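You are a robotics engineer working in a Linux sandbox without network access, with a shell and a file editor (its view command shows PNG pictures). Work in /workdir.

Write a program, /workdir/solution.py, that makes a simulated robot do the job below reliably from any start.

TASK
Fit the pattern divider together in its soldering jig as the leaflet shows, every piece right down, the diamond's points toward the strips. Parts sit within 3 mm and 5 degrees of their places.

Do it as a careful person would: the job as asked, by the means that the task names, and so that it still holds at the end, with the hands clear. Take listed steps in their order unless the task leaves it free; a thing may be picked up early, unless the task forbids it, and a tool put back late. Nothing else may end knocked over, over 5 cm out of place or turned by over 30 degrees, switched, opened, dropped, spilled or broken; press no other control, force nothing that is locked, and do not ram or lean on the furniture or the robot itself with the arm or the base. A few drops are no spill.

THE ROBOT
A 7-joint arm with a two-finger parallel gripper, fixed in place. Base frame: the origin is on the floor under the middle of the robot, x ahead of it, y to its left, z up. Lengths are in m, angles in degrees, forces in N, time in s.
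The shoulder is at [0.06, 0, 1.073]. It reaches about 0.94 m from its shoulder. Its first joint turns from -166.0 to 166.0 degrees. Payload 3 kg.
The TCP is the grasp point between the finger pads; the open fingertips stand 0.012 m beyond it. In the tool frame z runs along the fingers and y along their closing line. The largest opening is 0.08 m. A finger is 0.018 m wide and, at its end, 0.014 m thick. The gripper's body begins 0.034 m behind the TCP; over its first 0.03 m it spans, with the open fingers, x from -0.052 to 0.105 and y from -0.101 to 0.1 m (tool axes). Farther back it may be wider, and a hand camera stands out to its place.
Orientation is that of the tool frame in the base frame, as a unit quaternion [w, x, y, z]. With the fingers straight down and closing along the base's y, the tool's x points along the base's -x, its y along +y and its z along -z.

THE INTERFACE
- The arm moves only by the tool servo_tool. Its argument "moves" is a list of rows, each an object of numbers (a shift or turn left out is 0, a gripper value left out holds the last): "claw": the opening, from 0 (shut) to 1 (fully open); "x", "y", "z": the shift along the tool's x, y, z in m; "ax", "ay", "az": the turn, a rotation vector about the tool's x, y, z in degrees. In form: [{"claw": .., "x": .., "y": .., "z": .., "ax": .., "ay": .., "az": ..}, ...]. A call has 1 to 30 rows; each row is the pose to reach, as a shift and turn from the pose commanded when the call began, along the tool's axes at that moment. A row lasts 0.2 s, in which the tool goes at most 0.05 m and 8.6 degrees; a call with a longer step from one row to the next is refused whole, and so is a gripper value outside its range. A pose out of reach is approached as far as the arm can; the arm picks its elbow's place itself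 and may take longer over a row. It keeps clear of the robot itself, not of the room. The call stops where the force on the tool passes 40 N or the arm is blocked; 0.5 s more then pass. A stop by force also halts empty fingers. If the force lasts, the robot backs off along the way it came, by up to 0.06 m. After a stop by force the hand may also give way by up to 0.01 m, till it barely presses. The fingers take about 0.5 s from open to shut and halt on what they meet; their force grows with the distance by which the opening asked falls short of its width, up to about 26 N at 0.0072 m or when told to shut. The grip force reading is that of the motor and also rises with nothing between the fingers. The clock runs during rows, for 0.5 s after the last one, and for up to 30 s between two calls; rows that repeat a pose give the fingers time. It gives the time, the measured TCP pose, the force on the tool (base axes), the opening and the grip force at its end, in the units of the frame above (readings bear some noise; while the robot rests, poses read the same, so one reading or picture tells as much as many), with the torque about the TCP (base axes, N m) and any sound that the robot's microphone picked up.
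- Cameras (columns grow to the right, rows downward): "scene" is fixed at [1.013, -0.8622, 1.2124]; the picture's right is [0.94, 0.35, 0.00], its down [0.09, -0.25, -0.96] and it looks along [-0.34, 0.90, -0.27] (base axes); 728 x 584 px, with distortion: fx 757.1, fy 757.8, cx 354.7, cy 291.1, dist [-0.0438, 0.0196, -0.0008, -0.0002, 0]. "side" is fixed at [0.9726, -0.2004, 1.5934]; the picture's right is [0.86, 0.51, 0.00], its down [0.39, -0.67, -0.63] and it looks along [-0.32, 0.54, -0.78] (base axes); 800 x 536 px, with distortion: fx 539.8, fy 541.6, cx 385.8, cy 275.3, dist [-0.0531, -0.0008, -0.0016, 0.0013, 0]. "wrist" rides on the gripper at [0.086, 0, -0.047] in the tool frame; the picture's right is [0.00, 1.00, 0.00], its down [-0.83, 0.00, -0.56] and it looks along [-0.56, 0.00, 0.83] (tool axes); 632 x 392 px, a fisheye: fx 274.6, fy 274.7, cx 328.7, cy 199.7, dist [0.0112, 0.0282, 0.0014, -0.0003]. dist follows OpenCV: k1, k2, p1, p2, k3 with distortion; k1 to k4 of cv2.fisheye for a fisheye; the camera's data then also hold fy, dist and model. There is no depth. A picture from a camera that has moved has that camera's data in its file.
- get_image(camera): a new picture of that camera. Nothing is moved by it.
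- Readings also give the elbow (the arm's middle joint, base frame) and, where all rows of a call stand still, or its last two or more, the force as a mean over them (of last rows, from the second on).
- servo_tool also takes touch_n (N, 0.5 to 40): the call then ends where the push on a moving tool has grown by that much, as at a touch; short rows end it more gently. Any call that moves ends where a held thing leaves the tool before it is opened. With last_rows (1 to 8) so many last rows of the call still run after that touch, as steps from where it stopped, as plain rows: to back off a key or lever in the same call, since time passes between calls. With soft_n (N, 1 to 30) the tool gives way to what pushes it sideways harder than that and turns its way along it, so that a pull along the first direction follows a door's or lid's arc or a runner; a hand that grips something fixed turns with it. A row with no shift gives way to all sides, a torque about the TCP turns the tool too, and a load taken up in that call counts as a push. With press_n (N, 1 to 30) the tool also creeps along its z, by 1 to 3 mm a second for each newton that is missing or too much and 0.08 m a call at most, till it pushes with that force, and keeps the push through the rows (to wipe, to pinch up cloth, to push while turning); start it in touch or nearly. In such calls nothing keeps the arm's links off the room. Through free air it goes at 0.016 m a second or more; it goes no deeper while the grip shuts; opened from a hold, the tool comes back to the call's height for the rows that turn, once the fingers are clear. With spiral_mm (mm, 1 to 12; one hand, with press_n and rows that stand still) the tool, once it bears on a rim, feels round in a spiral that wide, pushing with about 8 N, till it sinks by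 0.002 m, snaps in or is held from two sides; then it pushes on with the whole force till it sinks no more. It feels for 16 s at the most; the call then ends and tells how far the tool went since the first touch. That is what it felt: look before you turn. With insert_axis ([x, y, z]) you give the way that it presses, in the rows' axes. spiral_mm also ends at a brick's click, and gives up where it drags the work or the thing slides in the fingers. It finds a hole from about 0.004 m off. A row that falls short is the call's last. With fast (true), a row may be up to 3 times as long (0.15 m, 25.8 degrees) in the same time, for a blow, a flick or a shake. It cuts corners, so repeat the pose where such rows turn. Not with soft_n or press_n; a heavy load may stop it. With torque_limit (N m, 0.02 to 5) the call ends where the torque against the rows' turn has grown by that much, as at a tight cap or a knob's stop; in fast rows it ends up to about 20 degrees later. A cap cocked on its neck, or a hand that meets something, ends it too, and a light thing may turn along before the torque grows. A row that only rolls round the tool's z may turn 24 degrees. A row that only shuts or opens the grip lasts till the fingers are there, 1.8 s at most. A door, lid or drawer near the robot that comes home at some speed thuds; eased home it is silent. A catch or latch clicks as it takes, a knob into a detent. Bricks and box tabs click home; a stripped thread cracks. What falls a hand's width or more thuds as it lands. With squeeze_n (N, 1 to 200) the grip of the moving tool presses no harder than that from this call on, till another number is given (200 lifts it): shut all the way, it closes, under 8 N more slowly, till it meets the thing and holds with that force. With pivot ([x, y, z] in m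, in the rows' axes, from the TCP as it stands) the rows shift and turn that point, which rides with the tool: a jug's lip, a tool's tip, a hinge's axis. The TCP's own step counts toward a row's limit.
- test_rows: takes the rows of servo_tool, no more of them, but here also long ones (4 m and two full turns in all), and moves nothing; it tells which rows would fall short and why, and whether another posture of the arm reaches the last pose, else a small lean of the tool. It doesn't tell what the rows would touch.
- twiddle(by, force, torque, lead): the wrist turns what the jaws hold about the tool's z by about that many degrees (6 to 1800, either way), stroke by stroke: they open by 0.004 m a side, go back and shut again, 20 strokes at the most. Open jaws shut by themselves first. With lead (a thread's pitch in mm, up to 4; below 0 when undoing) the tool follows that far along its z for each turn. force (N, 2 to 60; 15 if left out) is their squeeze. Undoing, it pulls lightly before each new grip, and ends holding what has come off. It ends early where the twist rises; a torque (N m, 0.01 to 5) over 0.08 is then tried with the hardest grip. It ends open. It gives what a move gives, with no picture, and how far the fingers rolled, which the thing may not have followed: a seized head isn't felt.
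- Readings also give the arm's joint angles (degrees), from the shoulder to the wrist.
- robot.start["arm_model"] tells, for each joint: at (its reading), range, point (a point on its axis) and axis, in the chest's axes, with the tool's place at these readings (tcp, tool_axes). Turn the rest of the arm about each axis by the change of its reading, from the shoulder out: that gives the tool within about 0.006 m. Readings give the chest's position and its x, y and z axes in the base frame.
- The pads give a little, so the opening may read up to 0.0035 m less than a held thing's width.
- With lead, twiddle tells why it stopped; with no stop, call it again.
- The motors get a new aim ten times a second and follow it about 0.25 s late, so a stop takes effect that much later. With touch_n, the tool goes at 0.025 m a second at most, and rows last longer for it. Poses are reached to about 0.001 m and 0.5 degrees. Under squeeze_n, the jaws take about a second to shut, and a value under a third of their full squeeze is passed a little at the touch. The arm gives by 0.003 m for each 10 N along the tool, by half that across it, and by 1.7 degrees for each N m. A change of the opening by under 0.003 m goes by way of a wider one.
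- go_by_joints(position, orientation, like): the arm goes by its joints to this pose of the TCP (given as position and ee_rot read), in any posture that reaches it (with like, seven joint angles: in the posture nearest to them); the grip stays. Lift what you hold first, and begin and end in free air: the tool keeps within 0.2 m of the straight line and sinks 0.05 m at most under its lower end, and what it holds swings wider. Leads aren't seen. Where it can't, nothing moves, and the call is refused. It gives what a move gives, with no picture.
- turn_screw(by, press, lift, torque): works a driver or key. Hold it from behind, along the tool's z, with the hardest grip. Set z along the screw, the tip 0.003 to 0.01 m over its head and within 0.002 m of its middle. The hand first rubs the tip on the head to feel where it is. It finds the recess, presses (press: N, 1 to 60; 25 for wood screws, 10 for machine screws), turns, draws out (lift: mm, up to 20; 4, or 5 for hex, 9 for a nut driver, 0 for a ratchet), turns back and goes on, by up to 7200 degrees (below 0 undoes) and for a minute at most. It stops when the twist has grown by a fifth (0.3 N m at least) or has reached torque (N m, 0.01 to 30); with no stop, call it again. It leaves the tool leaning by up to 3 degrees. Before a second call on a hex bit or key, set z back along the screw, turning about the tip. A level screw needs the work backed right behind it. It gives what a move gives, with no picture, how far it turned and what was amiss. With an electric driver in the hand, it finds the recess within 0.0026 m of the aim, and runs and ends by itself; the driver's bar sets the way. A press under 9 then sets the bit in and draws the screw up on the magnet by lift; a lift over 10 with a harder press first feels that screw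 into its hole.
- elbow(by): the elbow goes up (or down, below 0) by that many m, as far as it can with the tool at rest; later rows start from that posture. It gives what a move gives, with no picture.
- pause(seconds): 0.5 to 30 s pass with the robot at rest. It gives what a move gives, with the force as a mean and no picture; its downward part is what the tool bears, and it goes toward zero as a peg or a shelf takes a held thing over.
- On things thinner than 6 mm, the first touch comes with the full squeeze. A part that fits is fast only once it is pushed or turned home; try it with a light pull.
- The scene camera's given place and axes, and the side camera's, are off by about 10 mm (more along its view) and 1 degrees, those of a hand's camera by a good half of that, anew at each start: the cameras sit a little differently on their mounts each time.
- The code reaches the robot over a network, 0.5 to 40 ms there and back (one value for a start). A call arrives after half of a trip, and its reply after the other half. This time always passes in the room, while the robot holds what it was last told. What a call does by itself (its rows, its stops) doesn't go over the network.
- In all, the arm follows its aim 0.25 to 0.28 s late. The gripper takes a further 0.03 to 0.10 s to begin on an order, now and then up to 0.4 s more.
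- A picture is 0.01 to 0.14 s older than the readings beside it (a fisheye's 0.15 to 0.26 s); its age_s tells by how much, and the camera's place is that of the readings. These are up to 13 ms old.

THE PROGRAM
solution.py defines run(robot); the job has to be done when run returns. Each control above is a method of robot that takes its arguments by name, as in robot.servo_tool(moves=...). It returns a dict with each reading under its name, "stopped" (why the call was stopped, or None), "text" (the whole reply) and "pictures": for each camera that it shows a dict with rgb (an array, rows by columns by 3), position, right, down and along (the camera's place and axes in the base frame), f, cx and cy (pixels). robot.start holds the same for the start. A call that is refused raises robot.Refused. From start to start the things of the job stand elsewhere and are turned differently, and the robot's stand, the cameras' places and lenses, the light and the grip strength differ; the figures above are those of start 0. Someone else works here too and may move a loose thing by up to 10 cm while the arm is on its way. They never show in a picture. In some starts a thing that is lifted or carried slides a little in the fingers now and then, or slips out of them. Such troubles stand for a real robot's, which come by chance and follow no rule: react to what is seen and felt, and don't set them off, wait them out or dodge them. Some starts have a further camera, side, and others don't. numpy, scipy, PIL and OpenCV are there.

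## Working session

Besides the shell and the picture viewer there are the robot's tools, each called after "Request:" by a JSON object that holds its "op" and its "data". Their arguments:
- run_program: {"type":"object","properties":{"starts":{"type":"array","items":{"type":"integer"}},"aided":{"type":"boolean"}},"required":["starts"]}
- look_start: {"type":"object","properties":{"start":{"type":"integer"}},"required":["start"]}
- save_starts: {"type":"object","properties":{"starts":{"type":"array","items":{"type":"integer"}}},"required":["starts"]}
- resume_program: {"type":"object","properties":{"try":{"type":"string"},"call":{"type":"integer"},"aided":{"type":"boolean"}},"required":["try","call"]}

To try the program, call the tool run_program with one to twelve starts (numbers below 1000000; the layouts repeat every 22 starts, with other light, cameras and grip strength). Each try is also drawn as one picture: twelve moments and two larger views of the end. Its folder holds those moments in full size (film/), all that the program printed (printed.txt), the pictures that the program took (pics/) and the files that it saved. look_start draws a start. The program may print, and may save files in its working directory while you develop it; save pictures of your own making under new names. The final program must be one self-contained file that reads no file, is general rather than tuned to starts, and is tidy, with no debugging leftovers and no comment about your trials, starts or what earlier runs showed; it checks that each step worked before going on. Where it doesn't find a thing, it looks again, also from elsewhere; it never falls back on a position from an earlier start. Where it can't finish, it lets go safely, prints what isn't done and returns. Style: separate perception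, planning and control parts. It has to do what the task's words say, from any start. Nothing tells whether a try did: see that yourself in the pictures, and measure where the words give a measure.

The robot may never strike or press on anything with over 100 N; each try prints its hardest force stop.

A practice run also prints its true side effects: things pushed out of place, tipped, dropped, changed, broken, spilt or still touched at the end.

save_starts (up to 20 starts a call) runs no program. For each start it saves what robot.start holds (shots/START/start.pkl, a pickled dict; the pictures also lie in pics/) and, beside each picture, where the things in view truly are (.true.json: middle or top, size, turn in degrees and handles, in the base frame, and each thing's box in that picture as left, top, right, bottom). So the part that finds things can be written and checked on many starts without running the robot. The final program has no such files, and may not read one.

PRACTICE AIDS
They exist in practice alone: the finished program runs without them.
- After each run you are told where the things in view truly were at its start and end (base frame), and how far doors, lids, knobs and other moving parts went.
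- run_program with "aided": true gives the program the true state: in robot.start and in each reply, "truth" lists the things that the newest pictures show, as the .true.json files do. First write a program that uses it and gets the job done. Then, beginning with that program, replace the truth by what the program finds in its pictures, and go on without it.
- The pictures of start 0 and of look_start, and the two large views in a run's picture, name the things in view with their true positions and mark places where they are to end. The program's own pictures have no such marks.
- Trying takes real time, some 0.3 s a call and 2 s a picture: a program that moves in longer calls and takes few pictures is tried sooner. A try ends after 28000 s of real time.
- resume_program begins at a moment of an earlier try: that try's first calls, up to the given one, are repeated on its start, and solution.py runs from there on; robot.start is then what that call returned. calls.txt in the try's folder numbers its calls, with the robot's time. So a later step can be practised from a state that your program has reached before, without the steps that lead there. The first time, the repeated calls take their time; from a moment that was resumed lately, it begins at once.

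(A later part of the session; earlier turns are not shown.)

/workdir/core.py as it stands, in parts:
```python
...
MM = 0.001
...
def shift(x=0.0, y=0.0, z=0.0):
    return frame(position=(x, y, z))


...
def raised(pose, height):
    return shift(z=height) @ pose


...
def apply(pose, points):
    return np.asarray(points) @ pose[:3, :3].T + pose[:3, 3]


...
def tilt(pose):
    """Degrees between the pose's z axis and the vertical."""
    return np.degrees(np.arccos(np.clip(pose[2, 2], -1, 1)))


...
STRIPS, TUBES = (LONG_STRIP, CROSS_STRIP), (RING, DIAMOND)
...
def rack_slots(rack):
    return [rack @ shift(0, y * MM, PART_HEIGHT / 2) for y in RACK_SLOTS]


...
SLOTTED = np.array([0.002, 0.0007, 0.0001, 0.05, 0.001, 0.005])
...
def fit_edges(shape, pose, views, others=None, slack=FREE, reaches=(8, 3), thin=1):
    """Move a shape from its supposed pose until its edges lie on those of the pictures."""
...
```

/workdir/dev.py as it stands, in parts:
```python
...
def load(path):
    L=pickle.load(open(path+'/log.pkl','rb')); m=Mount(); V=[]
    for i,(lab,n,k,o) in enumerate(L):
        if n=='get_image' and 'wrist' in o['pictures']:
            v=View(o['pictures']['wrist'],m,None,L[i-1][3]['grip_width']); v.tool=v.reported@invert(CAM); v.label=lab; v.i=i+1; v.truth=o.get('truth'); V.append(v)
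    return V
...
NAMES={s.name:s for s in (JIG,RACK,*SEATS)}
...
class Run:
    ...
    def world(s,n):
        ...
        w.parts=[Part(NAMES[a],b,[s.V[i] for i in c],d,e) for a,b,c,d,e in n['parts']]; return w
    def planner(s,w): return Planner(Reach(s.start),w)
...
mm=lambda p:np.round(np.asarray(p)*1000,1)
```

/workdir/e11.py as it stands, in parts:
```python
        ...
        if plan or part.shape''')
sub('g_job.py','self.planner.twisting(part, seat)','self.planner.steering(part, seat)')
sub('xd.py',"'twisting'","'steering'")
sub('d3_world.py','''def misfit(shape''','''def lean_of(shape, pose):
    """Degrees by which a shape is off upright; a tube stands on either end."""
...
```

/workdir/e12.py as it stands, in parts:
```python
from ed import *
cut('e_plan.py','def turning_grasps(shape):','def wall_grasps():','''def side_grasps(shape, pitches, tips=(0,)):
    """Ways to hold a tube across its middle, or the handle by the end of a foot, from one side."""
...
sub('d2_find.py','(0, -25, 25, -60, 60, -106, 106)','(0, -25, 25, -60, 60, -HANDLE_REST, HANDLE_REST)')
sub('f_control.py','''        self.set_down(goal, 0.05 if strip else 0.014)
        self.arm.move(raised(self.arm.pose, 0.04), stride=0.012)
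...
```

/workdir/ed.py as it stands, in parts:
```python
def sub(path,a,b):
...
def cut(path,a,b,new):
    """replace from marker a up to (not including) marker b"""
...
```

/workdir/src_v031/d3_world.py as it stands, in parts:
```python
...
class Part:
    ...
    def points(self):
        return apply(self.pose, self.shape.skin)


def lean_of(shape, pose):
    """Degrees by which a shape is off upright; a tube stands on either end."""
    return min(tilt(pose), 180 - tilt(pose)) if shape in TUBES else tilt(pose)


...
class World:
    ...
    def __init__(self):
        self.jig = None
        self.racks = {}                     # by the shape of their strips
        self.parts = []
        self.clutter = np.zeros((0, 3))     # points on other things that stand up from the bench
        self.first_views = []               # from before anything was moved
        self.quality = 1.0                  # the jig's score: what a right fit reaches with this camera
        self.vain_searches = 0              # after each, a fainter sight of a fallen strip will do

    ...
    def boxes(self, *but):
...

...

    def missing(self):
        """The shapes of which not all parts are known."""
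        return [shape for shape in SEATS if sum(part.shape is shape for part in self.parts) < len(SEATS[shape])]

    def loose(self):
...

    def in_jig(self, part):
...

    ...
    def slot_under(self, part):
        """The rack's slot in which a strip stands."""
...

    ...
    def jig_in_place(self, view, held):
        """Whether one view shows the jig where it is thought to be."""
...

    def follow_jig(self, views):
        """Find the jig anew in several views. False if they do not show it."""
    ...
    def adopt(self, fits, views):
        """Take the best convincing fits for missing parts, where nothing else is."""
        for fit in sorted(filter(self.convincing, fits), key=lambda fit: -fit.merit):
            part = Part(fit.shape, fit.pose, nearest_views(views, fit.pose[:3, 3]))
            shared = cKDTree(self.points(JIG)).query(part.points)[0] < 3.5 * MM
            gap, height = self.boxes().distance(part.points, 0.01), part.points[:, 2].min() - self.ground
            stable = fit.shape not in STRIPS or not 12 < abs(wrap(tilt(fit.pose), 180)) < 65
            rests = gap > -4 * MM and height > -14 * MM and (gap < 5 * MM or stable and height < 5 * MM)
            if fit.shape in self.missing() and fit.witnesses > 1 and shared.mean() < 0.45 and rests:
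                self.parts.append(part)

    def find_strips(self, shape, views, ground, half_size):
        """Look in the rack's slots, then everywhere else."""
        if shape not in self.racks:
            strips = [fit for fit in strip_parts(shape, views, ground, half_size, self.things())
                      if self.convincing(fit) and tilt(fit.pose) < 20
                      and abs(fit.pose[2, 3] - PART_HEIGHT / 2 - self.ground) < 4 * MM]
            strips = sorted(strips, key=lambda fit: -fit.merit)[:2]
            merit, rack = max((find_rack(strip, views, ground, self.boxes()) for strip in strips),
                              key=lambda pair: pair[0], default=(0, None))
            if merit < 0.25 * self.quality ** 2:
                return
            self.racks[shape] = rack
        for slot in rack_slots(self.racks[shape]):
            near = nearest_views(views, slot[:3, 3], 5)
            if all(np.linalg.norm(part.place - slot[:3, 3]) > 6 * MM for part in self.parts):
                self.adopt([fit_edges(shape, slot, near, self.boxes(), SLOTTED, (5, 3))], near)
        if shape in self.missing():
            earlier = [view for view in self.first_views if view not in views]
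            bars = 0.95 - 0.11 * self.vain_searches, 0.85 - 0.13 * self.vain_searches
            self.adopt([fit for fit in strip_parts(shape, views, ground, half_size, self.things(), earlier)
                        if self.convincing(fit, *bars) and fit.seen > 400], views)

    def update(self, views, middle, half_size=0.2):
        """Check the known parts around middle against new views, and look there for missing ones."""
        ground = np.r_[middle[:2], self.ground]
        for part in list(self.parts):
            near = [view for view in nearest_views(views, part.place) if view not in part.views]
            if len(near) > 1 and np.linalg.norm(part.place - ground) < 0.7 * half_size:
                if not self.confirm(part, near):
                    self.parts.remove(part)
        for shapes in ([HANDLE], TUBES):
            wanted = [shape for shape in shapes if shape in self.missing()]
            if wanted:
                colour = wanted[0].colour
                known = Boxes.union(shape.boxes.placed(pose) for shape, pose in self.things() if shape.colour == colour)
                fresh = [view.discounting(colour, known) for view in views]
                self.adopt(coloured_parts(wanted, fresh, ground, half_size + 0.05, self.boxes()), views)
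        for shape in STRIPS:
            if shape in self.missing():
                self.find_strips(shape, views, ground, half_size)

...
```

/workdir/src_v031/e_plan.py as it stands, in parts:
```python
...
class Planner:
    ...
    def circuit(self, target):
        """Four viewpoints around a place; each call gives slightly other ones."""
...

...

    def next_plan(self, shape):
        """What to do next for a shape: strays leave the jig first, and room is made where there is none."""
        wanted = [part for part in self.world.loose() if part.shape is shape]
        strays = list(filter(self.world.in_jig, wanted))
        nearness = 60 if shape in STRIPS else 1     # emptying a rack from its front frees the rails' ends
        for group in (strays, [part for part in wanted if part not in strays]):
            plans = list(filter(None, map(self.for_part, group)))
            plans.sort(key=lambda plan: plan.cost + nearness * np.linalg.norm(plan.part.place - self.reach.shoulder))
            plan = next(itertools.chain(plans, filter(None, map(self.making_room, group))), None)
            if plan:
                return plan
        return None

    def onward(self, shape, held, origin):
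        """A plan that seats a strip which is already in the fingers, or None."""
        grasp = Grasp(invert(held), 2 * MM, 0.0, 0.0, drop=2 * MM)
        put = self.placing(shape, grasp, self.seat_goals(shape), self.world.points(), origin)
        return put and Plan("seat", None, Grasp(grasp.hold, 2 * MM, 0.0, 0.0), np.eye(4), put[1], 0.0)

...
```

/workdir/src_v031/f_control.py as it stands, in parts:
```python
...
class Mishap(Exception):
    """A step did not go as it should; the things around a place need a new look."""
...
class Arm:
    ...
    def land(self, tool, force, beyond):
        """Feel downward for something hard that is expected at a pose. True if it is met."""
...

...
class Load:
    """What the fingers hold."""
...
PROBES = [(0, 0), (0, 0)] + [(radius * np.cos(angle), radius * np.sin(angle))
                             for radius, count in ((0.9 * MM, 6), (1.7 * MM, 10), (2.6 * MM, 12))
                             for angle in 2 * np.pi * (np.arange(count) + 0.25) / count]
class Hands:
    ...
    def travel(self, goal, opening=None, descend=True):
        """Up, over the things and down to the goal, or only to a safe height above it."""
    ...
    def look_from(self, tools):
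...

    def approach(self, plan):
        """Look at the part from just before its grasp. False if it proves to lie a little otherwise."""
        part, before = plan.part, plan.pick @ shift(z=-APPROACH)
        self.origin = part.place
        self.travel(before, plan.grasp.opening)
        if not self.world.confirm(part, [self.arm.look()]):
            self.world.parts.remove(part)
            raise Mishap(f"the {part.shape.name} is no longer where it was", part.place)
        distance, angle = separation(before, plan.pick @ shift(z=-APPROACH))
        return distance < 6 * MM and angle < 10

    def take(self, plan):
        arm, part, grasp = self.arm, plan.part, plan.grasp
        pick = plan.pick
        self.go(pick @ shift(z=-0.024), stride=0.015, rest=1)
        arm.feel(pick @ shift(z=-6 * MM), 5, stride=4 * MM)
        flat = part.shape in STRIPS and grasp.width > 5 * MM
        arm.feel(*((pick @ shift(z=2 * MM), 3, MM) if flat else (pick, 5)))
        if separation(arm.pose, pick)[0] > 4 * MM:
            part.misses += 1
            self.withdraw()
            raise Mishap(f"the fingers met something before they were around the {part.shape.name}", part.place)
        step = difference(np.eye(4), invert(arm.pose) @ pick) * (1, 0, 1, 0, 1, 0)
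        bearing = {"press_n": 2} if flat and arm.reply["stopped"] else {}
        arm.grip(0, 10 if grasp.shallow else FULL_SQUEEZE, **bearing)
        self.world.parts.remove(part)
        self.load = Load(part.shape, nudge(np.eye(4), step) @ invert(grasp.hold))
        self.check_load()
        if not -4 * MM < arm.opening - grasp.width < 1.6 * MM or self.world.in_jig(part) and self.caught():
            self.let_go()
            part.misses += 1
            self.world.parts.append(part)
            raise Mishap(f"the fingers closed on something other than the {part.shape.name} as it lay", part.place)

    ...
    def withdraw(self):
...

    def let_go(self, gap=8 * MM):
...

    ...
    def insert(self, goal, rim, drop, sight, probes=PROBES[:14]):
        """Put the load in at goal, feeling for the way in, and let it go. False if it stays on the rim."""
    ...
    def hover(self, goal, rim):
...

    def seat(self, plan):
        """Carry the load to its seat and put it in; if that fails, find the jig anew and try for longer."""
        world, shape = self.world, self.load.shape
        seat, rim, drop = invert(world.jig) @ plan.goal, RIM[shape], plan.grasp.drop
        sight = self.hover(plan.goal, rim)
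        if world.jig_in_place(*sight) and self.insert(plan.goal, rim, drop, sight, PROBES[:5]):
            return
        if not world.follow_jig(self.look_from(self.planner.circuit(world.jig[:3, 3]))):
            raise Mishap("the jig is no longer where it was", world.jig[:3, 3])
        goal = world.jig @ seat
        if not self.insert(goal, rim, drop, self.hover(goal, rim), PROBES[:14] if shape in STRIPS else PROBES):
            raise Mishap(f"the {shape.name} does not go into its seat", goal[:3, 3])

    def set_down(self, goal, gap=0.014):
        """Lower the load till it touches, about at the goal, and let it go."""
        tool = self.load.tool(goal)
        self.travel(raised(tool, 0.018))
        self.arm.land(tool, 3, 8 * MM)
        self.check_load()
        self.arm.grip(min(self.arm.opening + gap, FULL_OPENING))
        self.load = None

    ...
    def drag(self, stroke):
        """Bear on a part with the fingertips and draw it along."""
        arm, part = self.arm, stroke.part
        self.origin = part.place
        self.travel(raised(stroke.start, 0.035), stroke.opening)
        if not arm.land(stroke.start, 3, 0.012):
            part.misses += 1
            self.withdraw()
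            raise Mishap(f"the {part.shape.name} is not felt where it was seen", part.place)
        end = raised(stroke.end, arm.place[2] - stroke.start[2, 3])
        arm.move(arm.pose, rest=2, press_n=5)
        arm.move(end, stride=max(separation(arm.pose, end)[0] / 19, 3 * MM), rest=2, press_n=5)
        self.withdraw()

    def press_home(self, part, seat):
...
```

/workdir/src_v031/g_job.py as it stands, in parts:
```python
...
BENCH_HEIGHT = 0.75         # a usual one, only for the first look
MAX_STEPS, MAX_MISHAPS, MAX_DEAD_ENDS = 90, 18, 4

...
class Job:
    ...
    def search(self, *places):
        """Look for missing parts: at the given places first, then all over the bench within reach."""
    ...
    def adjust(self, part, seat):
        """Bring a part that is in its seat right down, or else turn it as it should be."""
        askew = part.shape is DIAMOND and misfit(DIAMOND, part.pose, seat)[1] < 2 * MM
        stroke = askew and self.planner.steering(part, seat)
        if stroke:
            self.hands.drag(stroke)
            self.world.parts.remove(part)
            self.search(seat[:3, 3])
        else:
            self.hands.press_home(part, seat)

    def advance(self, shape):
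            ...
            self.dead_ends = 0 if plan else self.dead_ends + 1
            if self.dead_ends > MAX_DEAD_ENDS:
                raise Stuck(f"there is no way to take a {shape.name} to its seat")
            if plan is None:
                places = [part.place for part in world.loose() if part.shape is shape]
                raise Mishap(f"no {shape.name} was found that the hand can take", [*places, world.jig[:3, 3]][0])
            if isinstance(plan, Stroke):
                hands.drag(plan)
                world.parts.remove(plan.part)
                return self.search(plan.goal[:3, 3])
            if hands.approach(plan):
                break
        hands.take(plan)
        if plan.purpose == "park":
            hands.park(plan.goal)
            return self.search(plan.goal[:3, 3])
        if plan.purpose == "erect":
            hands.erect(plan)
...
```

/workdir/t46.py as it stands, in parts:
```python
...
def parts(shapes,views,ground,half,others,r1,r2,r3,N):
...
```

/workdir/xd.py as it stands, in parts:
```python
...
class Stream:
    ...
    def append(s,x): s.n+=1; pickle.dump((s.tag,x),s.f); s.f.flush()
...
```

```bash
cd /workdir && cat ed.py && cat > e20.py <<'EOF'
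from ed import *
sub('d3_world.py','''        return apply(self.pose, self.shape.skin)


def lean_of''','''        return apply(self.pose, self.shape.skin)

    def lies_as(self, other):
        return other.shape is self.shape and cKDTree(other.points).query(self.points)[0].max() < 8 * MM


def lean_of''')
sub('d3_world.py','''        self.parts = []
''','''        self.parts = []
        self.former = []                    # parts as they lay before they were taken, moved or lost from sight
''')
sub('d3_world.py','''    def missing(self):''','''    def forget(self, part):
        self.parts.remove(part)
        self.former.append(part)

    def missing(self):''')
sub('d3_world.py','''                self.parts.append(part)

    def find_strips''','''                part.misses = max((other.misses for other in self.former if part.lies_as(other)), default=0)
                self.parts.append(part)

    def fit_slotted(self, shape, slot, views):
        """Fit a strip in a rack's slot; where only its long edges fit, try it all along the slot."""
        others = self.boxes()
        fit = fit_edges(shape, slot, views, others, SLOTTED, (5, 3))
        if fit.score > 0.55 * self.quality and fit.detail < 0.8 * self.quality:
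            rival = max((fit_edges(shape, slot @ shift(x * MM), views, others, SLOTTED, (5, 3))
                         for x in range(-60, 61, 6)), key=lambda fit: fit.score * fit.detail)
            if rival.score > fit.score and rival.detail > fit.detail + 0.15 * self.quality:
                return rival
        return fit

    def find_strips''')
sub('d3_world.py','self.adopt([fit_edges(shape, slot, near, self.boxes(), SLOTTED, (5, 3))], near)','self.adopt([self.fit_slotted(shape, slot, near)], near)')
sub('d3_world.py','''                    self.parts.remove(part)
        for shapes''','''                    self.forget(part)
        for shapes''')
sub('f_control.py','''            self.world.parts.remove(part)
            raise Mishap(f"the {part.shape.name} is no longer''','''            self.world.forget(part)
            raise Mishap(f"the {part.shape.name} is no longer''')
sub('f_control.py','''        self.world.parts.remove(part)
        self.load = Load(part.shape, nudge''','''        self.world.forget(part)
        self.load = Load(part.shape, nudge''')
sub('f_control.py','''                self.let_go()
                self.world.parts.append(Part(load.shape, goal, []))
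                return True''','''                self.let_go()
                return True''')
cut('f_control.py','        sight = self.hover(plan.goal, rim)\n','\n    def set_down','''        goal, sight = plan.goal, self.hover(plan.goal, rim)
        if not (world.jig_in_place(*sight) and self.insert(goal, rim, drop, sight, PROBES[:5])):
            if not world.follow_jig(self.look_from(self.planner.circuit(world.jig[:3, 3]))):
                raise Mishap("the jig is no longer where it was", world.jig[:3, 3])
            goal = world.jig @ seat
            if not self.insert(goal, rim, drop, self.hover(goal, rim), PROBES[:14] if shape in STRIPS else PROBES):
                raise Mishap(f"the {shape.name} does not go into its seat", goal[:3, 3])
        world.parts.append(Part(shape, goal, []))
''')
sub('f_control.py','''        """Bear on a part with the fingertips and draw it along."""
        arm, part = self.arm, stroke.part
        self.origin = part.place
        self.travel(raised(stroke.start, 0.035), stroke.opening)
        if not arm.land(stroke.start, 3, 0.012):
            part.misses += 1
''','''        """Bear on a part with the fingertips and draw it along. It has to be looked for afterward."""
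        arm, part = self.arm, stroke.part
        self.origin = part.place
        self.travel(raised(stroke.start, 0.035), stroke.opening)
        part.misses += 1
        if not arm.land(stroke.start, 3, 0.012):
''')
sub('f_control.py','''rest=2, press_n=5)
        self.withdraw()
''','''rest=2, press_n=5)
        self.withdraw()
        self.world.forget(part)
''')
sub('g_job.py','''            self.world.parts.remove(part)
            self.search(seat''','''            self.search(seat''')
sub('g_job.py','''                world.parts.remove(plan.part)
''','')
sub('g_job.py','MAX_STEPS, MAX_MISHAPS, MAX_DEAD_ENDS = 90, 18, 4','MAX_STEPS, MAX_MISHAPS, MAX_DEAD_ENDS = 110, 26, 4')
cut('e_plan.py','    def next_plan(self, shape):','\n    def onward','''    def urgency(self, part):
        """Strays leave the jig first; then fallen strips are taken, before others can fall on them."""
        fallen = part.shape in STRIPS and self.world.slot_under(part) is None and part.misses < 2
        return 2 if self.world.in_jig(part) else int(fallen)

    def next_plan(self, shape):
        """What to do next for a shape; room is made where there is none."""
        wanted = [part for part in self.world.loose() if part.shape is shape]
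        fronts = np.array([self.reach.shoulder, self.world.jig[:3, 3]])
        weight = 60 if shape in STRIPS else 0.5     # emptying a rack from its front frees the rails' ends
        for urgency in (2, 1, 0):
            group = [part for part in wanted if self.urgency(part) == urgency]
            plans = sorted(filter(None, map(self.for_part, group)),
                           key=lambda plan: plan.cost + weight * np.linalg.norm(fronts - plan.part.place, axis=1).sum())
            plan = next(itertools.chain(plans, filter(None, map(self.making_room, group))), None)
            if plan:
                return plan
        return None
''')
EOF
python e20.py && ./build.sh && diff -r src src_v031 | head -150; cat dev.py | head -80; cat t29.py
```

```text
def sub(path,a,b):
    path='src/'+path if not path.endswith('xd.py') else path
    s=open(path).read(); assert s.count(a)==1,(path,a,s.count(a)); open(path,'w').write(s.replace(a,b))
def cut(path,a,b,new):
    """replace from marker a up to (not including) marker b"""
    path='src/'+path; s=open(path).read(); assert s.count(a)==1,(path,a,s.count(a)); i=s.index(a); j=len(s) if b is None else s.index(b,i+1)
    open(path,'w').write(s[:i]+new+s[j:])
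diff -r src/d3_world.py src_v031/d3_world.py
19,21d18
<     def lies_as(self, other):
<         return other.shape is self.shape and cKDTree(other.points).query(self.points)[0].max() < 8 * MM
< 
52d48
<         self.former = []                    # parts as they lay before they were taken, moved or lost from sight
75,78d70
<     def forget(self, part):
<         self.parts.remove(part)
<         self.former.append(part)
< 
203d194
<                 part.misses = max((other.misses for other in self.former if part.lies_as(other)), default=0)
206,216d196
<     def fit_slotted(self, shape, slot, views):
<         """Fit a strip in a rack's slot; where only its long edges fit, try it all along the slot."""
<         others = self.boxes()
<         fit = fit_edges(shape, slot, views, others, SLOTTED, (5, 3))
<         if fit.score > 0.55 * self.quality and fit.detail < 0.8 * self.quality:
<             rival = max((fit_edges(shape, slot @ shift(x * MM), views, others, SLOTTED, (5, 3))
<                          for x in range(-60, 61, 6)), key=lambda fit: fit.score * fit.detail)
<             if rival.score > fit.score and rival.detail > fit.detail + 0.15 * self.quality:
<                 return rival
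<         return fit
< 
232c212
<                 self.adopt([self.fit_slotted(shape, slot, near)], near)
---
>                 self.adopt([fit_edges(shape, slot, near, self.boxes(), SLOTTED, (5, 3))], near)
246c226
<                     self.forget(part)
---
>                     self.parts.remove(part)
diff -r src/e_plan.py src_v031/e_plan.py
481,485d480
<     def urgency(self, part):
<         """Strays leave the jig first; then fallen strips are taken, before others can fall on them."""
<         fallen = part.shape in STRIPS and self.world.slot_under(part) is None and part.misses < 2
<         return 2 if self.world.in_jig(part) else int(fallen)
< 
487c482
<         """What to do next for a shape; room is made where there is none."""
---
>         """What to do next for a shape: strays leave the jig first, and room is made where there is none."""
489,494c484,488
<         fronts = np.array([self.reach.shoulder, self.world.jig[:3, 3]])
<         weight = 60 if shape in STRIPS else 0.5     # emptying a rack from its front frees the rails' ends
<         for urgency in (2, 1, 0):
<             group = [part for part in wanted if self.urgency(part) == urgency]
<             plans = sorted(filter(None, map(self.for_part, group)),
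<                            key=lambda plan: plan.cost + weight * np.linalg.norm(fronts - plan.part.place, axis=1).sum())
---
>         strays = list(filter(self.world.in_jig, wanted))
>         nearness = 60 if shape in STRIPS else 1     # emptying a rack from its front frees the rails' ends
>         for group in (strays, [part for part in wanted if part not in strays]):
>             plans = list(filter(None, map(self.for_part, group)))
>             plans.sort(key=lambda plan: plan.cost + nearness * np.linalg.norm(plan.part.place - self.reach.shoulder))
diff -r src/f_control.py src_v031/f_control.py
150c150
<             self.world.forget(part)
---
>             self.world.parts.remove(part)
169c169
<         self.world.forget(part)
---
>         self.world.parts.remove(part)
242a243
>                 self.world.parts.append(Part(load.shape, goal, []))
255,262c256,263
<         goal, sight = plan.goal, self.hover(plan.goal, rim)
<         if not (world.jig_in_place(*sight) and self.insert(goal, rim, drop, sight, PROBES[:5])):
<             if not world.follow_jig(self.look_from(self.planner.circuit(world.jig[:3, 3]))):
<                 raise Mishap("the jig is no longer where it was", world.jig[:3, 3])
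<             goal = world.jig @ seat
<             if not self.insert(goal, rim, drop, self.hover(goal, rim), PROBES[:14] if shape in STRIPS else PROBES):
<                 raise Mishap(f"the {shape.name} does not go into its seat", goal[:3, 3])
<         world.parts.append(Part(shape, goal, []))
---
>         sight = self.hover(plan.goal, rim)
>         if world.jig_in_place(*sight) and self.insert(plan.goal, rim, drop, sight, PROBES[:5]):
>             return
>         if not world.follow_jig(self.look_from(self.planner.circuit(world.jig[:3, 3]))):
>             raise Mishap("the jig is no longer where it was", world.jig[:3, 3])
>         goal = world.jig @ seat
>         if not self.insert(goal, rim, drop, self.hover(goal, rim), PROBES[:14] if shape in STRIPS else PROBES):
>             raise Mishap(f"the {shape.name} does not go into its seat", goal[:3, 3])
310c311
<         """Bear on a part with the fingertips and draw it along. It has to be looked for afterward."""
---
>         """Bear on a part with the fingertips and draw it along."""
314d314
<         part.misses += 1
315a316
>             part.misses += 1
322d322
<         self.world.forget(part)
diff -r src/g_job.py src_v031/g_job.py
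8c8
< MAX_STEPS, MAX_MISHAPS, MAX_DEAD_ENDS = 110, 26, 4
---
> MAX_STEPS, MAX_MISHAPS, MAX_DEAD_ENDS = 90, 18, 4
97a98
>             self.world.parts.remove(part)
118a120
>                 world.parts.remove(plan.part)
from core import *
import pickle,time
np.set_printoptions(suppress=True,linewidth=170,precision=3)
def rd(s):
    q=s['ee_rot']; return frame(Rotation.from_quat([*q[1:],q[0]]).as_matrix(),s['position'])
def survey(i):
    S=pickle.load(open(f'runs/007_start{i}/survey.pkl','rb')); m=Mount()
    V=[View(v['pic'],m,rd(v['state']),v['state']['grip_width']) for v in S['views']]
    return V,S['truth0']
SH={'soldering jig':JIG,'long brass strip':LONG_STRIP,'tinned cross strip':CROSS_STRIP,'copper ring':RING,'copper diamond':DIAMOND,'bridge handle':HANDLE}
def tpose(t,board=None):
    sh=SH[t['name']]; P=shift(*t['centre'])@turn('z',t['yaw']+(90 if sh is HANDLE else 0))
    if sh is JIG: P=P@shift(z=-0.016)
    if board is None: return P
    B=shift(*board['centre'])@turn('z',board['yaw'])
    if sh is HANDLE and 1<t['tilt']<6:
        e=[np.abs(apply(invert(B)@P,(s*.075,0,0))[:2])-(.37,.16) for s in(1,-1)]
        P=P@turn('y',t['tilt']*(1 if e[0].max()>e[1].max() else -1))
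    if 45>t['tilt']>5 and sh in(RING,DIAMOND):
        l=apply(invert(B),P[:3,3])
        out=B[:3,0]*np.sign(l[0]) if abs(l[0])-.37>abs(l[1])-.16 else B[:3,1]*np.sign(l[1])
        P=nudge(P,np.r_[0,0,0,np.cross(UP,out)*np.radians(t['tilt'])])
    return P
def boardof(T):
    b=np.mean([t['centre'] for t in T if 'brass' in t['name']],0); return dict(centre=[b[0]+.1325,b[1]-.2205,.75],yaw=-45)
CAM=frame(np.array([[0,-.8264,-.5631],[1,0,0],[0,-.5631,.8264]]),(.0858,0,-.0474))
def load(path):
    L=pickle.load(open(path+'/log.pkl','rb')); m=Mount(); V=[]
    for i,(lab,n,k,o) in enumerate(L):
        if n=='get_image' and 'wrist' in o['pictures']:
            v=View(o['pictures']['wrist'],m,None,L[i-1][3]['grip_width']); v.tool=v.reported@invert(CAM); v.label=lab; v.i=i+1; v.truth=o.get('truth'); V.append(v)
    return V
def draw(view,items,scale=3,others=None,crop=True,gamma=.8):
    im=cv2.resize((255*(view.rgb[...,::-1]/255.)**gamma).astype('u1'),None,fx=scale,fy=scale,interpolation=cv2.INTER_CUBIC); A=[]
    for sh,P in items:
        bl=Boxes.union([sh.boxes.placed(P),view.hand(),others or Boxes()])
        _,px,nr,_,w=visible_edges(sh.edges,P,view,bl); A.append(px)
        for p in px: cv2.circle(im,tuple(np.round(((p+.5)*scale-.5)*8).astype(int).tolist()),6,(0,255,0),-1,cv2.LINE_AA,3)
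    A=np.concatenate(A) if A else []
    if crop and len(A):
        a=np.maximum(A.min(0)-12,0).astype(int)*scale; b=(A.max(0)+12).astype(int)*scale; im=im[a[1]:b[1],a[0]:b[0]]
    return im
def sheet(ims,path='v/a.png',W=1900):
    rows=[[]]
    for i in ims:
        if sum(j.shape[1]+4 for j in rows[-1])+i.shape[1]>W and rows[-1]: rows.append([])
        rows[-1].append(i[:,:W])
    out=[]
    for r in rows:
        h=max(i.shape[0] for i in r); x=np.hstack([np.pad(i,((0,h+4-i.shape[0]),(0,4),(0,0))) for i in r]); out.append(x)
    w=max(o.shape[1] for o in out); cv2.imwrite(path,np.vstack([np.pad(o,((0,0),(0,w-o.shape[1]),(0,0))) for o in out]))
def dd(A,B):
    d=difference(np.eye(4),invert(A)@B); return np.r_[d[:3]*1000,np.degrees(d[3:])]
def ortho(view,P,ur,vr,s=8,gamma=.8):
    u,v=np.meshgrid(np.arange(ur[0],ur[1],1/s),np.arange(vr[0],vr[1],1/s))
    px,ins=view.project(apply(P,np.stack([u,v,0*u],-1)*MM))
    im=cv2.remap(view.rgb,px.astype('f4'),None,cv2.INTER_CUBIC)*ins[...,None]
    im=np.ascontiguousarray((255*(im[...,::-1]/255.)**gamma).astype('u1'))
    for k in range(-400,400):
        if s<4 and k%10: continue
        x=int((k-ur[0])*s); cv2.line(im,(x,0),(x,10 if k%5==0 else 4),(0,255,0),1)
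        if k%(10 if s>=4 else 50)==0: cv2.putText(im,str(k),(x-10,24),0,0.4,(0,255,255),1)
        y=int((k-vr[0])*s); cv2.line(im,(0,y),(10 if k%5==0 else 4,y),(0,255,0),1)
        if k%(10 if s>=4 else 50)==0: cv2.putText(im,str(k),(12,y+4),0,0.4,(0,255,255),1)
    return im
def surveyed(i):
    C=pickle.load(open('cal007.pkl','rb')); V,T=survey(i); B=boardof(T); V[0].mount.error=C[i][0]; J=C[i][1]
    b=np.mean([difference(v.reported@invert(CAM),v.tool) for v in V],0)[:3]*(1,1,0)
    items=[(SH[t['name']],shift(*-b)@tpose(t,B)) for t in T if t['name'] in SH]
    balance_colours(V,J)
    return V,J,items
def match(sh,P,items):
    s,Q=min(items,key=lambda it:np.linalg.norm(it[1][:3,3]-P[:3,3]))
    ax=2 if s in(RING,DIAMOND) else 0
    a=np.degrees(np.arccos(min(1,abs(P[:3,ax]@Q[:3,ax]))))
    r=np.degrees(np.arccos(min(1,max(abs(P[:3,0]@Q[:3,0]),abs(P[:3,0]@Q[:3,1]))))) if s is DIAMOND else 0 if s is RING else np.degrees(np.arccos(np.clip(P[:3,2]@Q[:3,2],-1,1)))
    return f'{"ok" if s is sh else s.name} d{np.linalg.norm(P[:3,3]-Q[:3,3])*1000:.1f} a{a:.0f} r{r:.0f}'
def top(F,key,n=8):
    F=sorted(F,key=lambda f:-key(f)); G=[]
    for f in F:
from dev import *
import sys
R=Run(sys.argv[1])
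for call in map(int,sys.argv[2:]):
    n=R.snap(call,'plan'); w=R.world(n); P=R.planner(w); t=time.time(); r=P.next_plan(NAMES[n['shape']])
    if isinstance(r,Stroke): print(call,'stroke',mm(r.part.place),mm(r.start[:3,3]),mm((r.end-r.start)[:3,3]),round(tilt(r.start@DOWN)),round(time.time()-t,1))
    else: print(call,r and (r.purpose,r.part.shape.name,mm(r.part.place),mm(r.goal[:3,3]),round(r.cost,1),mm(r.grasp.hold[:3,3]),round(tilt(r.pick@DOWN)),round(P.reach.roll(r.pick))),round(time.time()-t,1))
```

```bash
cd /workdir && cat > e21.py <<'EOF'
from ed import *
sub('d3_world.py','''        self.former = []                    # parts as they lay before they were taken, moved or lost from sight
''','''        self.former = []                    # strips as they lay before they were taken, moved or lost from sight
''')
sub('d3_world.py','''        self.parts.remove(part)
        self.former.append(part)
''','''        self.parts.remove(part)
        if part.shape in STRIPS:
            self.former.append(part)
''')
EOF
python e21.py && ./build.sh && sed -n 80,140p dev.py && cat > t50.py <<'EOF'
from dev import *
import sys,glob
from multiprocessing import Pool
def job(name):
    R=Run(name); n=[s for s in R.snaps if s['what']=='plan'][0]; w=R.world(n); P=R.planner(w); out=[name]
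    for sh in STRIPS:
        o=[]
        for k in range(4):
            r=P.next_plan(sh)
            if not isinstance(r,Plan) or r.part.shape is not sh: o.append('X' if r is None else r.part.shape.name); break
            o.append('%d(%.1f)'%(np.argmin([np.linalg.norm(s[:3,3]-r.part.place) for s in rack_slots(w.racks[sh])]),r.cost))
            r.part.pose=r.goal
        out.append(' '.join(o))
    return ' | '.join(out)
names=[d[5:] for p in sys.argv[1:] for d in sorted(glob.glob(f'runs/{p}_start*'))]
with Pool(3,maxtasksperchild=1) as p:
    for l in p.imap(job,names): print(l,flush=True)
EOF
nproc; time OMP_NUM_THREADS=1 python t50.py 021 026 029 2>&1 | tail -30
```

```text
    for f in F:
        if all(np.linalg.norm(f.pose[:3,3]-g.pose[:3,3])>.018 for g in G): G.append(f)
    return G[:n]
def show(G,items): return ' | '.join(f'{f.shape.name[0]} {f.score:.2f} {f.detail:.2f} {f.colour:.2f} '+match(f.shape,f.pose,items) for f in G)
import os
def loadcal(path):
    V=load(path); f=path+'/cal.pkl'
    T=V[0].truth; J=tpose([t for t in T if 'jig' in t['name']][0])
    if not os.path.exists(f):
        st=path.split('start')[-1]; C=pickle.load(open('cal007.pkl','rb'))
        if int(st) in C: e=C[int(st)][0]
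        else:
            calibrate_mount([v for v in V if v.label=='find'][:9]+V[:1],J[:3,3]+(0,0,.01)); e=V[0].mount.error
        pickle.dump(e,open(f,'wb'))
    V[0].mount.error=pickle.load(open(f,'rb'))
    L=pickle.load(open(path+'/log.pkl','rb'))
    b=np.median([difference(v.tool,rd(L[v.i-2][3]))[:3] for v in V],0)
    for v in V: v.tool=rd(L[v.i-2][3]); v.tool[:2,3]-=b[:2]; v.bias=b*(1,1,0)
    balance_colours(V[:1],J)
    return V,shift(*-V[0].bias)@J
NAMES={s.name:s for s in (JIG,RACK,*SEATS)}
def read_log(path):
    if os.path.exists(path+'/log.pkl'): return pickle.load(open(path+'/log.pkl','rb'))
    f=open(path+'/log.stream','rb'); D=[[],[],[]]
    while True:
        try: t,x=pickle.load(f)
        except Exception: break
        D[t].append(x)
    o=dict(D[2]); return D[0],D[1],o.get('bias'),o['start']
class Run:
        import glob
        path=glob.glob('runs/'+path)[0]
        d=read_log(path); s.log,s.snaps,s.bias=d[:3]; s.start=d[3] if len(d)>3 else pickle.load(open('shots/0/start.pkl','rb')); s.mount=Mount(); s.V={}; s.path=path
        l=s.snaps[-1] if s.snaps else None
        if l is not None: s.mount.error,s.mount.grey=(l['error'],l['grey']) if isinstance(l,dict) else l[6:8]
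        if s.bias is None: s.bias=np.zeros(3)
        for i,(lab,n,k,o) in enumerate(s.log):
            if n=='get_image':
                r=s.log[i-1][3]; v=View(o['pictures']['wrist'],s.mount,shift(*-s.bias)@rd(r),r['grip_width']); v.i=i+1; v.label=lab; s.V[i+1]=v
        s.base=s
        if isinstance(l,dict) and l['first'] and l['first'][0]<0:
            for q in sorted(glob.glob('runs/*_'+path.split('_')[-1]))[::-1]:
                if q<path and os.path.exists(q+'/log.txt') and not open(q+'/log.txt').readline().startswith('3 survey'):
                    s.base=Run(q[5:]); s.V.update({-i:v for i,v in s.base.V.items()}); s.start=s.base.start; break
    def snap(s,call,what=None):
        return [n for n in s.snaps if n['call']<=call and what in(None,n['what'])][-1]
    def world(s,n):
        w=World(); w.jig=n['jig']; w.racks={NAMES[k]:v for k,v in n['racks'].items()}; w.clutter=n['clutter']; w.quality=n['quality']; w.first_views=[s.V[i] for i in n['first']]
        w.parts=[Part(NAMES[a],b,[s.V[i] for i in c],d,e) for a,b,c,d,e in n['parts']]; return w
    def planner(s,w): return Planner(Reach(s.start),w)
    def pics(s,*ii,things=(),scale=1.5,path='v/a.png',crop=False):
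        ims=[]
        for i in ii:
            im=draw(s.V[i],things,scale,crop=crop); cv2.putText(im,f'{i} {s.V[i].label}',(5,20),0,.7,(0,255,255),2); ims.append(im)
        sheet(ims,path)
mm=lambda p:np.round(np.asarray(p)*1000,1)
2
021_start14 | 0(2.0) 1(0.8) 2(0.8) 3(7.9) | 3(1.4) 2(1.1) 1(4.6) 0(8.3)
021_start15 | 0(0.8) 1(0.9) 2(0.9) 3(0.9) | 3(1.4) 2(0.2) 1(0.2) 0(1.2)
021_start17 | 3(0.8) 2(0.8) 1(0.8) 0(6.9) | 0(1.3) 1(1.3) 2(1.2) 3(3.3)
021_start18 | 3(0.7) 2(0.7) 1(0.6) 0(0.5) | 0(2.6) 1(2.6) 2(5.2) 3(11.3)
021_start19 | 0(0.6) 1(0.6) 2(0.6) 3(7.7) | 0(1.6) 1(1.4) 2(1.4) 3(3.5)
021_start20 | 3(0.5) 2(0.5) 1(0.5) 0(6.6) | 0(1.7) 1(1.5) 2(1.4) 3(3.6)
021_start21 | 0(0.7) 1(0.7) 2(0.7) 3(10.2) | 3(1.4) 2(0.5) 1(0.2) 0(4.7)
026_start27 | 0(0.8) 1(0.9) 2(0.8) 3(10.1) | 3(1.3) 2(1.1) 1(1.1) 0(3.3)
026_start29 | 0(0.8) 1(0.8) 2(0.8) 3(0.8) | 0(1.4) 1(0.3) 2(0.2) 3(1.2)
026_start34 | 3(0.8) 2(0.8) 1(0.8) 0(6.9) | 0(1.3) 1(1.2) 2(4.7) 3(8.2)
026_start35 | 3(0.8) 2(0.8) 1(0.8) 0(7.9) | 0(1.3) 1(1.1) 2(2.1) 3(3.2)
026_start36 | 0(2.0) 1(0.8) 2(0.8) 3(6.9) | 3(1.4) 2(1.1) 1(4.7) 0(7.3)
026_start37 | 0(0.8) 1(0.8) 2(0.8) 3(0.8) | 3(1.3) 2(0.5) 1(0.2) 0(1.3)
026_start38 | 0(0.6) 1(0.6) 2(0.6) 3(0.6) | 3(1.7) 2(0.7) 1(0.5) 0(1.6)
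026_start39 | 0(0.8) 1(0.8) 2(0.8) 3(7.0) | 3(1.3) 2(1.2) 1(1.1) 0(3.3)
029_start40 | 3(0.4) 2(0.5) 1(0.6) 0(0.6) | 0(2.5) 1(2.7) 2(3.9) 3(11.3)
029_start41 | 0(0.5) 1(0.7) 2(0.6) 3(7.6) | 3(1.7) 2(1.5) 1(1.4) 0(3.5)
029_start42 | 3(0.5) 2(0.5) 1(0.6) 0(7.6) | 3(1.5) 2(1.4) 1(1.4) 0(3.5)
029_start43 | 3(0.7) 2(0.7) 1(1.7) 0(8.3) | 0(1.4) 1(0.4) 2(0.3) 3(4.9)
029_start44 | 0(0.9) 1(0.8) 2(0.8) 3(6.1) | 0(2.2) 1(1.2) 2(2.1) 3(4.6)
029_start45 | 0(0.9) 1(0.8) 2(0.9) 3(0.8) | 0(1.3) 1(0.4) 2(3.8) 3(3.7)
real	0m37.681s
user	1m7.281s
sys	0m5.972s
```

```bash
cd /workdir && cat > t51.py <<'EOF'
from dev import *
import sys,glob
from multiprocessing import Pool
def job(name):
    R=Run(name); out=[]; seen=[]
    for n in [s for s in R.snaps if s['what']=='plan']:
        w=R.world(n); sh=NAMES[n['shape']]
        if sh not in STRIPS: continue
        L=[p for p in w.loose() if p.shape is sh]; F=[p for p in L if w.slot_under(p) is None and not w.in_jig(p)]
        if not F or len(F)==len(L) or all(any(p.lies_as(q) for q in seen) for p in F): continue
        seen+=F; P=R.planner(w); t=time.time(); r=P.next_plan(sh)
        d=('stroke',mm(r.part.place),'tilt %.0f'%tilt(r.part.pose),mm((r.end-r.start)[:3,3])) if isinstance(r,Stroke) else r and (r.purpose,r.part.shape.name,mm(r.part.place),'tilt %.0f'%tilt(r.part.pose),round(r.cost,1))
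        out.append(f"{name} {n['call']} fallen {[(mm(p.place).tolist(),round(tilt(p.pose))) for p in F]} standing {len(L)-len(F)} -> {d} {time.time()-t:.1f}s")
    return '\n'.join(out)
names=[d[5:] for p in sys.argv[1:] for d in sorted(glob.glob(f'runs/{p}_start*'))]
with Pool(2,maxtasksperchild=1) as p:
    for l in p.imap(job,names):
        if l: print(l,flush=True)
EOF
time OMP_NUM_THREADS=1 python t51.py 021 025 026 029 031 2>&1 | tail -40
```

```text
021_start20 160 fallen [([760.7, 333.1, 772.8], 0)] standing 2 -> ('seat', 'cross strip', array([760.7, 333.1, 772.8]), 'tilt 0', np.float64(0.5)) 0.1s
multiprocessing.pool.RemoteTraceback: 
"""
Traceback (most recent call last):
  File "/workdir/t51.py", line 5, in job
    R=Run(name); out=[]; seen=[]
  File "/workdir/dev.py", line 113, in __init__
    d=read_log(path); s.log,s.snaps,s.bias=d[:3]; s.start=d[3] if len(d)>3 else pickle.load(open('shots/0/start.pkl','rb')); s.mount=Mount(); s.V={}; s.path=path
  File "/workdir/dev.py", line 103, in read_log
    f=open(path+'/log.stream','rb'); D=[[],[],[]]
FileNotFoundError: [Errno 2] No such file or directory: 'runs/025_start27/log.stream'
"""

The above exception was the direct cause of the following exception:

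Traceback (most recent call last):
  File "/workdir/t51.py", line 17, in <module>
    for l in p.imap(job,names):
             ~~~~~~^^^^^^^^^^^
FileNotFoundError: [Errno 2] No such file or directory: 'runs/025_start27/log.stream'
real	0m1.640s
user	0m1.495s
sys	0m0.708s
```

```bash
cd /workdir && time OMP_NUM_THREADS=1 python t51.py 026 029 031 2>&1 | tail -40
```

```text
031_start47 206 fallen [([709.9, 346.6, 749.7], 91)] standing 1 -> ('stroke', array([709.9, 346.6, 749.7]), 'tilt 91', array([-95.4, -97. ,   0. ])) 1.4s
031_start48 159 fallen [([728.5, 299.0, 760.7], 27)] standing 3 -> ('park', 'ring', array([577.1, 183.5, 761.8]), 'tilt 0', np.float64(0.1)) 8.8s
031_start48 198 fallen [([728.6, 298.7, 760.7], 27), ([782.6, 246.9, 761.5], 88)] standing 1 -> ('erect', 'cross strip', array([782.6, 246.9, 761.5]), 'tilt 88', np.float64(21.1)) 2.6s
031_start48 1233 fallen [([682.6, 244.8, 757.1], 54)] standing 1 -> ('stroke', array([741.6, 393.3, 786.5]), 'tilt 40', array([-20.9,  24.2,   0. ])) 0.2s
031_start48 1916 fallen [([673.0, 238.8, 755.6], 67)] standing 1 -> ('stroke', array([673. , 238.8, 755.6]), 'tilt 67', array([-41. , -38.2,   0. ])) 1.0s
031_start48 1958 fallen [([666.4, 233.5, 750.5], 87)] standing 1 -> ('stroke', array([666.4, 233.5, 750.5]), 'tilt 87', array([-35.3, -32.5,   0. ])) 1.2s
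031_start48 1979 fallen [([646.1, 214.7, 749.9], 93)] standing 1 -> ('stroke', array([646.1, 214.7, 749.9]), 'tilt 93', array([-17.7, -16.2,   0. ])) 1.2s
031_start48 2000 fallen [([630.1, 199.9, 750.4], 90)] standing 1 -> ('erect', 'cross strip', array([630.1, 199.9, 750.4]), 'tilt 90', np.float64(21.7)) 0.5s
031_start48 2022 fallen [([551.8, 438.9, 788.5], 23)] standing 1 -> ('seat', 'cross strip', array([551.8, 438.9, 788.5]), 'tilt 23', np.float64(5.8)) 1.4s
031_start48 2080 fallen [([691.1, 258.2, 752.3], 87)] standing 1 -> ('stroke', array([691.1, 258.2, 752.3]), 'tilt 87', array([-65.1, -59.2,   0. ])) 1.2s
031_start48 2742 fallen [([804.8, 240.1, 763.4], 95)] standing 1 -> ('stroke', array([739.2, 396.4, 784.9]), 'tilt 33', array([-21.1,  24. ,   0. ])) 0.2s
031_start49 164 fallen [([726.6, 370.0, 750.1], 89)] standing 3 -> ('stroke', array([726.6, 370. , 750.1]), 'tilt 89', array([-119.2, -118.4,    0. ])) 1.8s
031_start50 238 fallen [([738.8, 373.1, 760.8], 91)] standing 3 -> ('stroke', array([738.8, 373.1, 760.8]), 'tilt 91', array([  7.6, -14.1,   0. ])) 1.5s
031_start50 455 fallen [([723.9, 381.4, 762.8], 83)] standing 1 -> ('stroke', array([723.9, 381.4, 762.8]), 'tilt 83', array([ -0.2, -16. ,   0. ])) 1.6s
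031_start50 1356 fallen [([721.5, 367.9, 762.6], 90)] standing 1 -> ('seat', 'cross strip', array([545.2, 538.3, 764.2]), 'tilt 14', np.float64(7.7)) 0.9s
031_start51 100 fallen [([488.4, 523.8, 749.6], 88)] standing 2 -> ('erect', 'long strip', array([488.4, 523.8, 749.6]), 'tilt 88', np.float64(21.5)) 0.1s
031_start51 122 fallen [([488.5, 523.5, 749.6], 91), ([454.4, 599.6, 760.8], 91)] standing 1 -> ('erect', 'long strip', array([488.5, 523.5, 749.6]), 'tilt 91', np.float64(21.5)) 0.2s
031_start52 179 fallen [([762.6, 246.5, 761.4], 88)] standing 1 -> ('park', 'ring', array([380.8, 465.8, 762.1]), 'tilt 0', np.float64(0.1)) 2.1s
real	0m22.057s
user	0m26.213s
sys	0m6.690s
```

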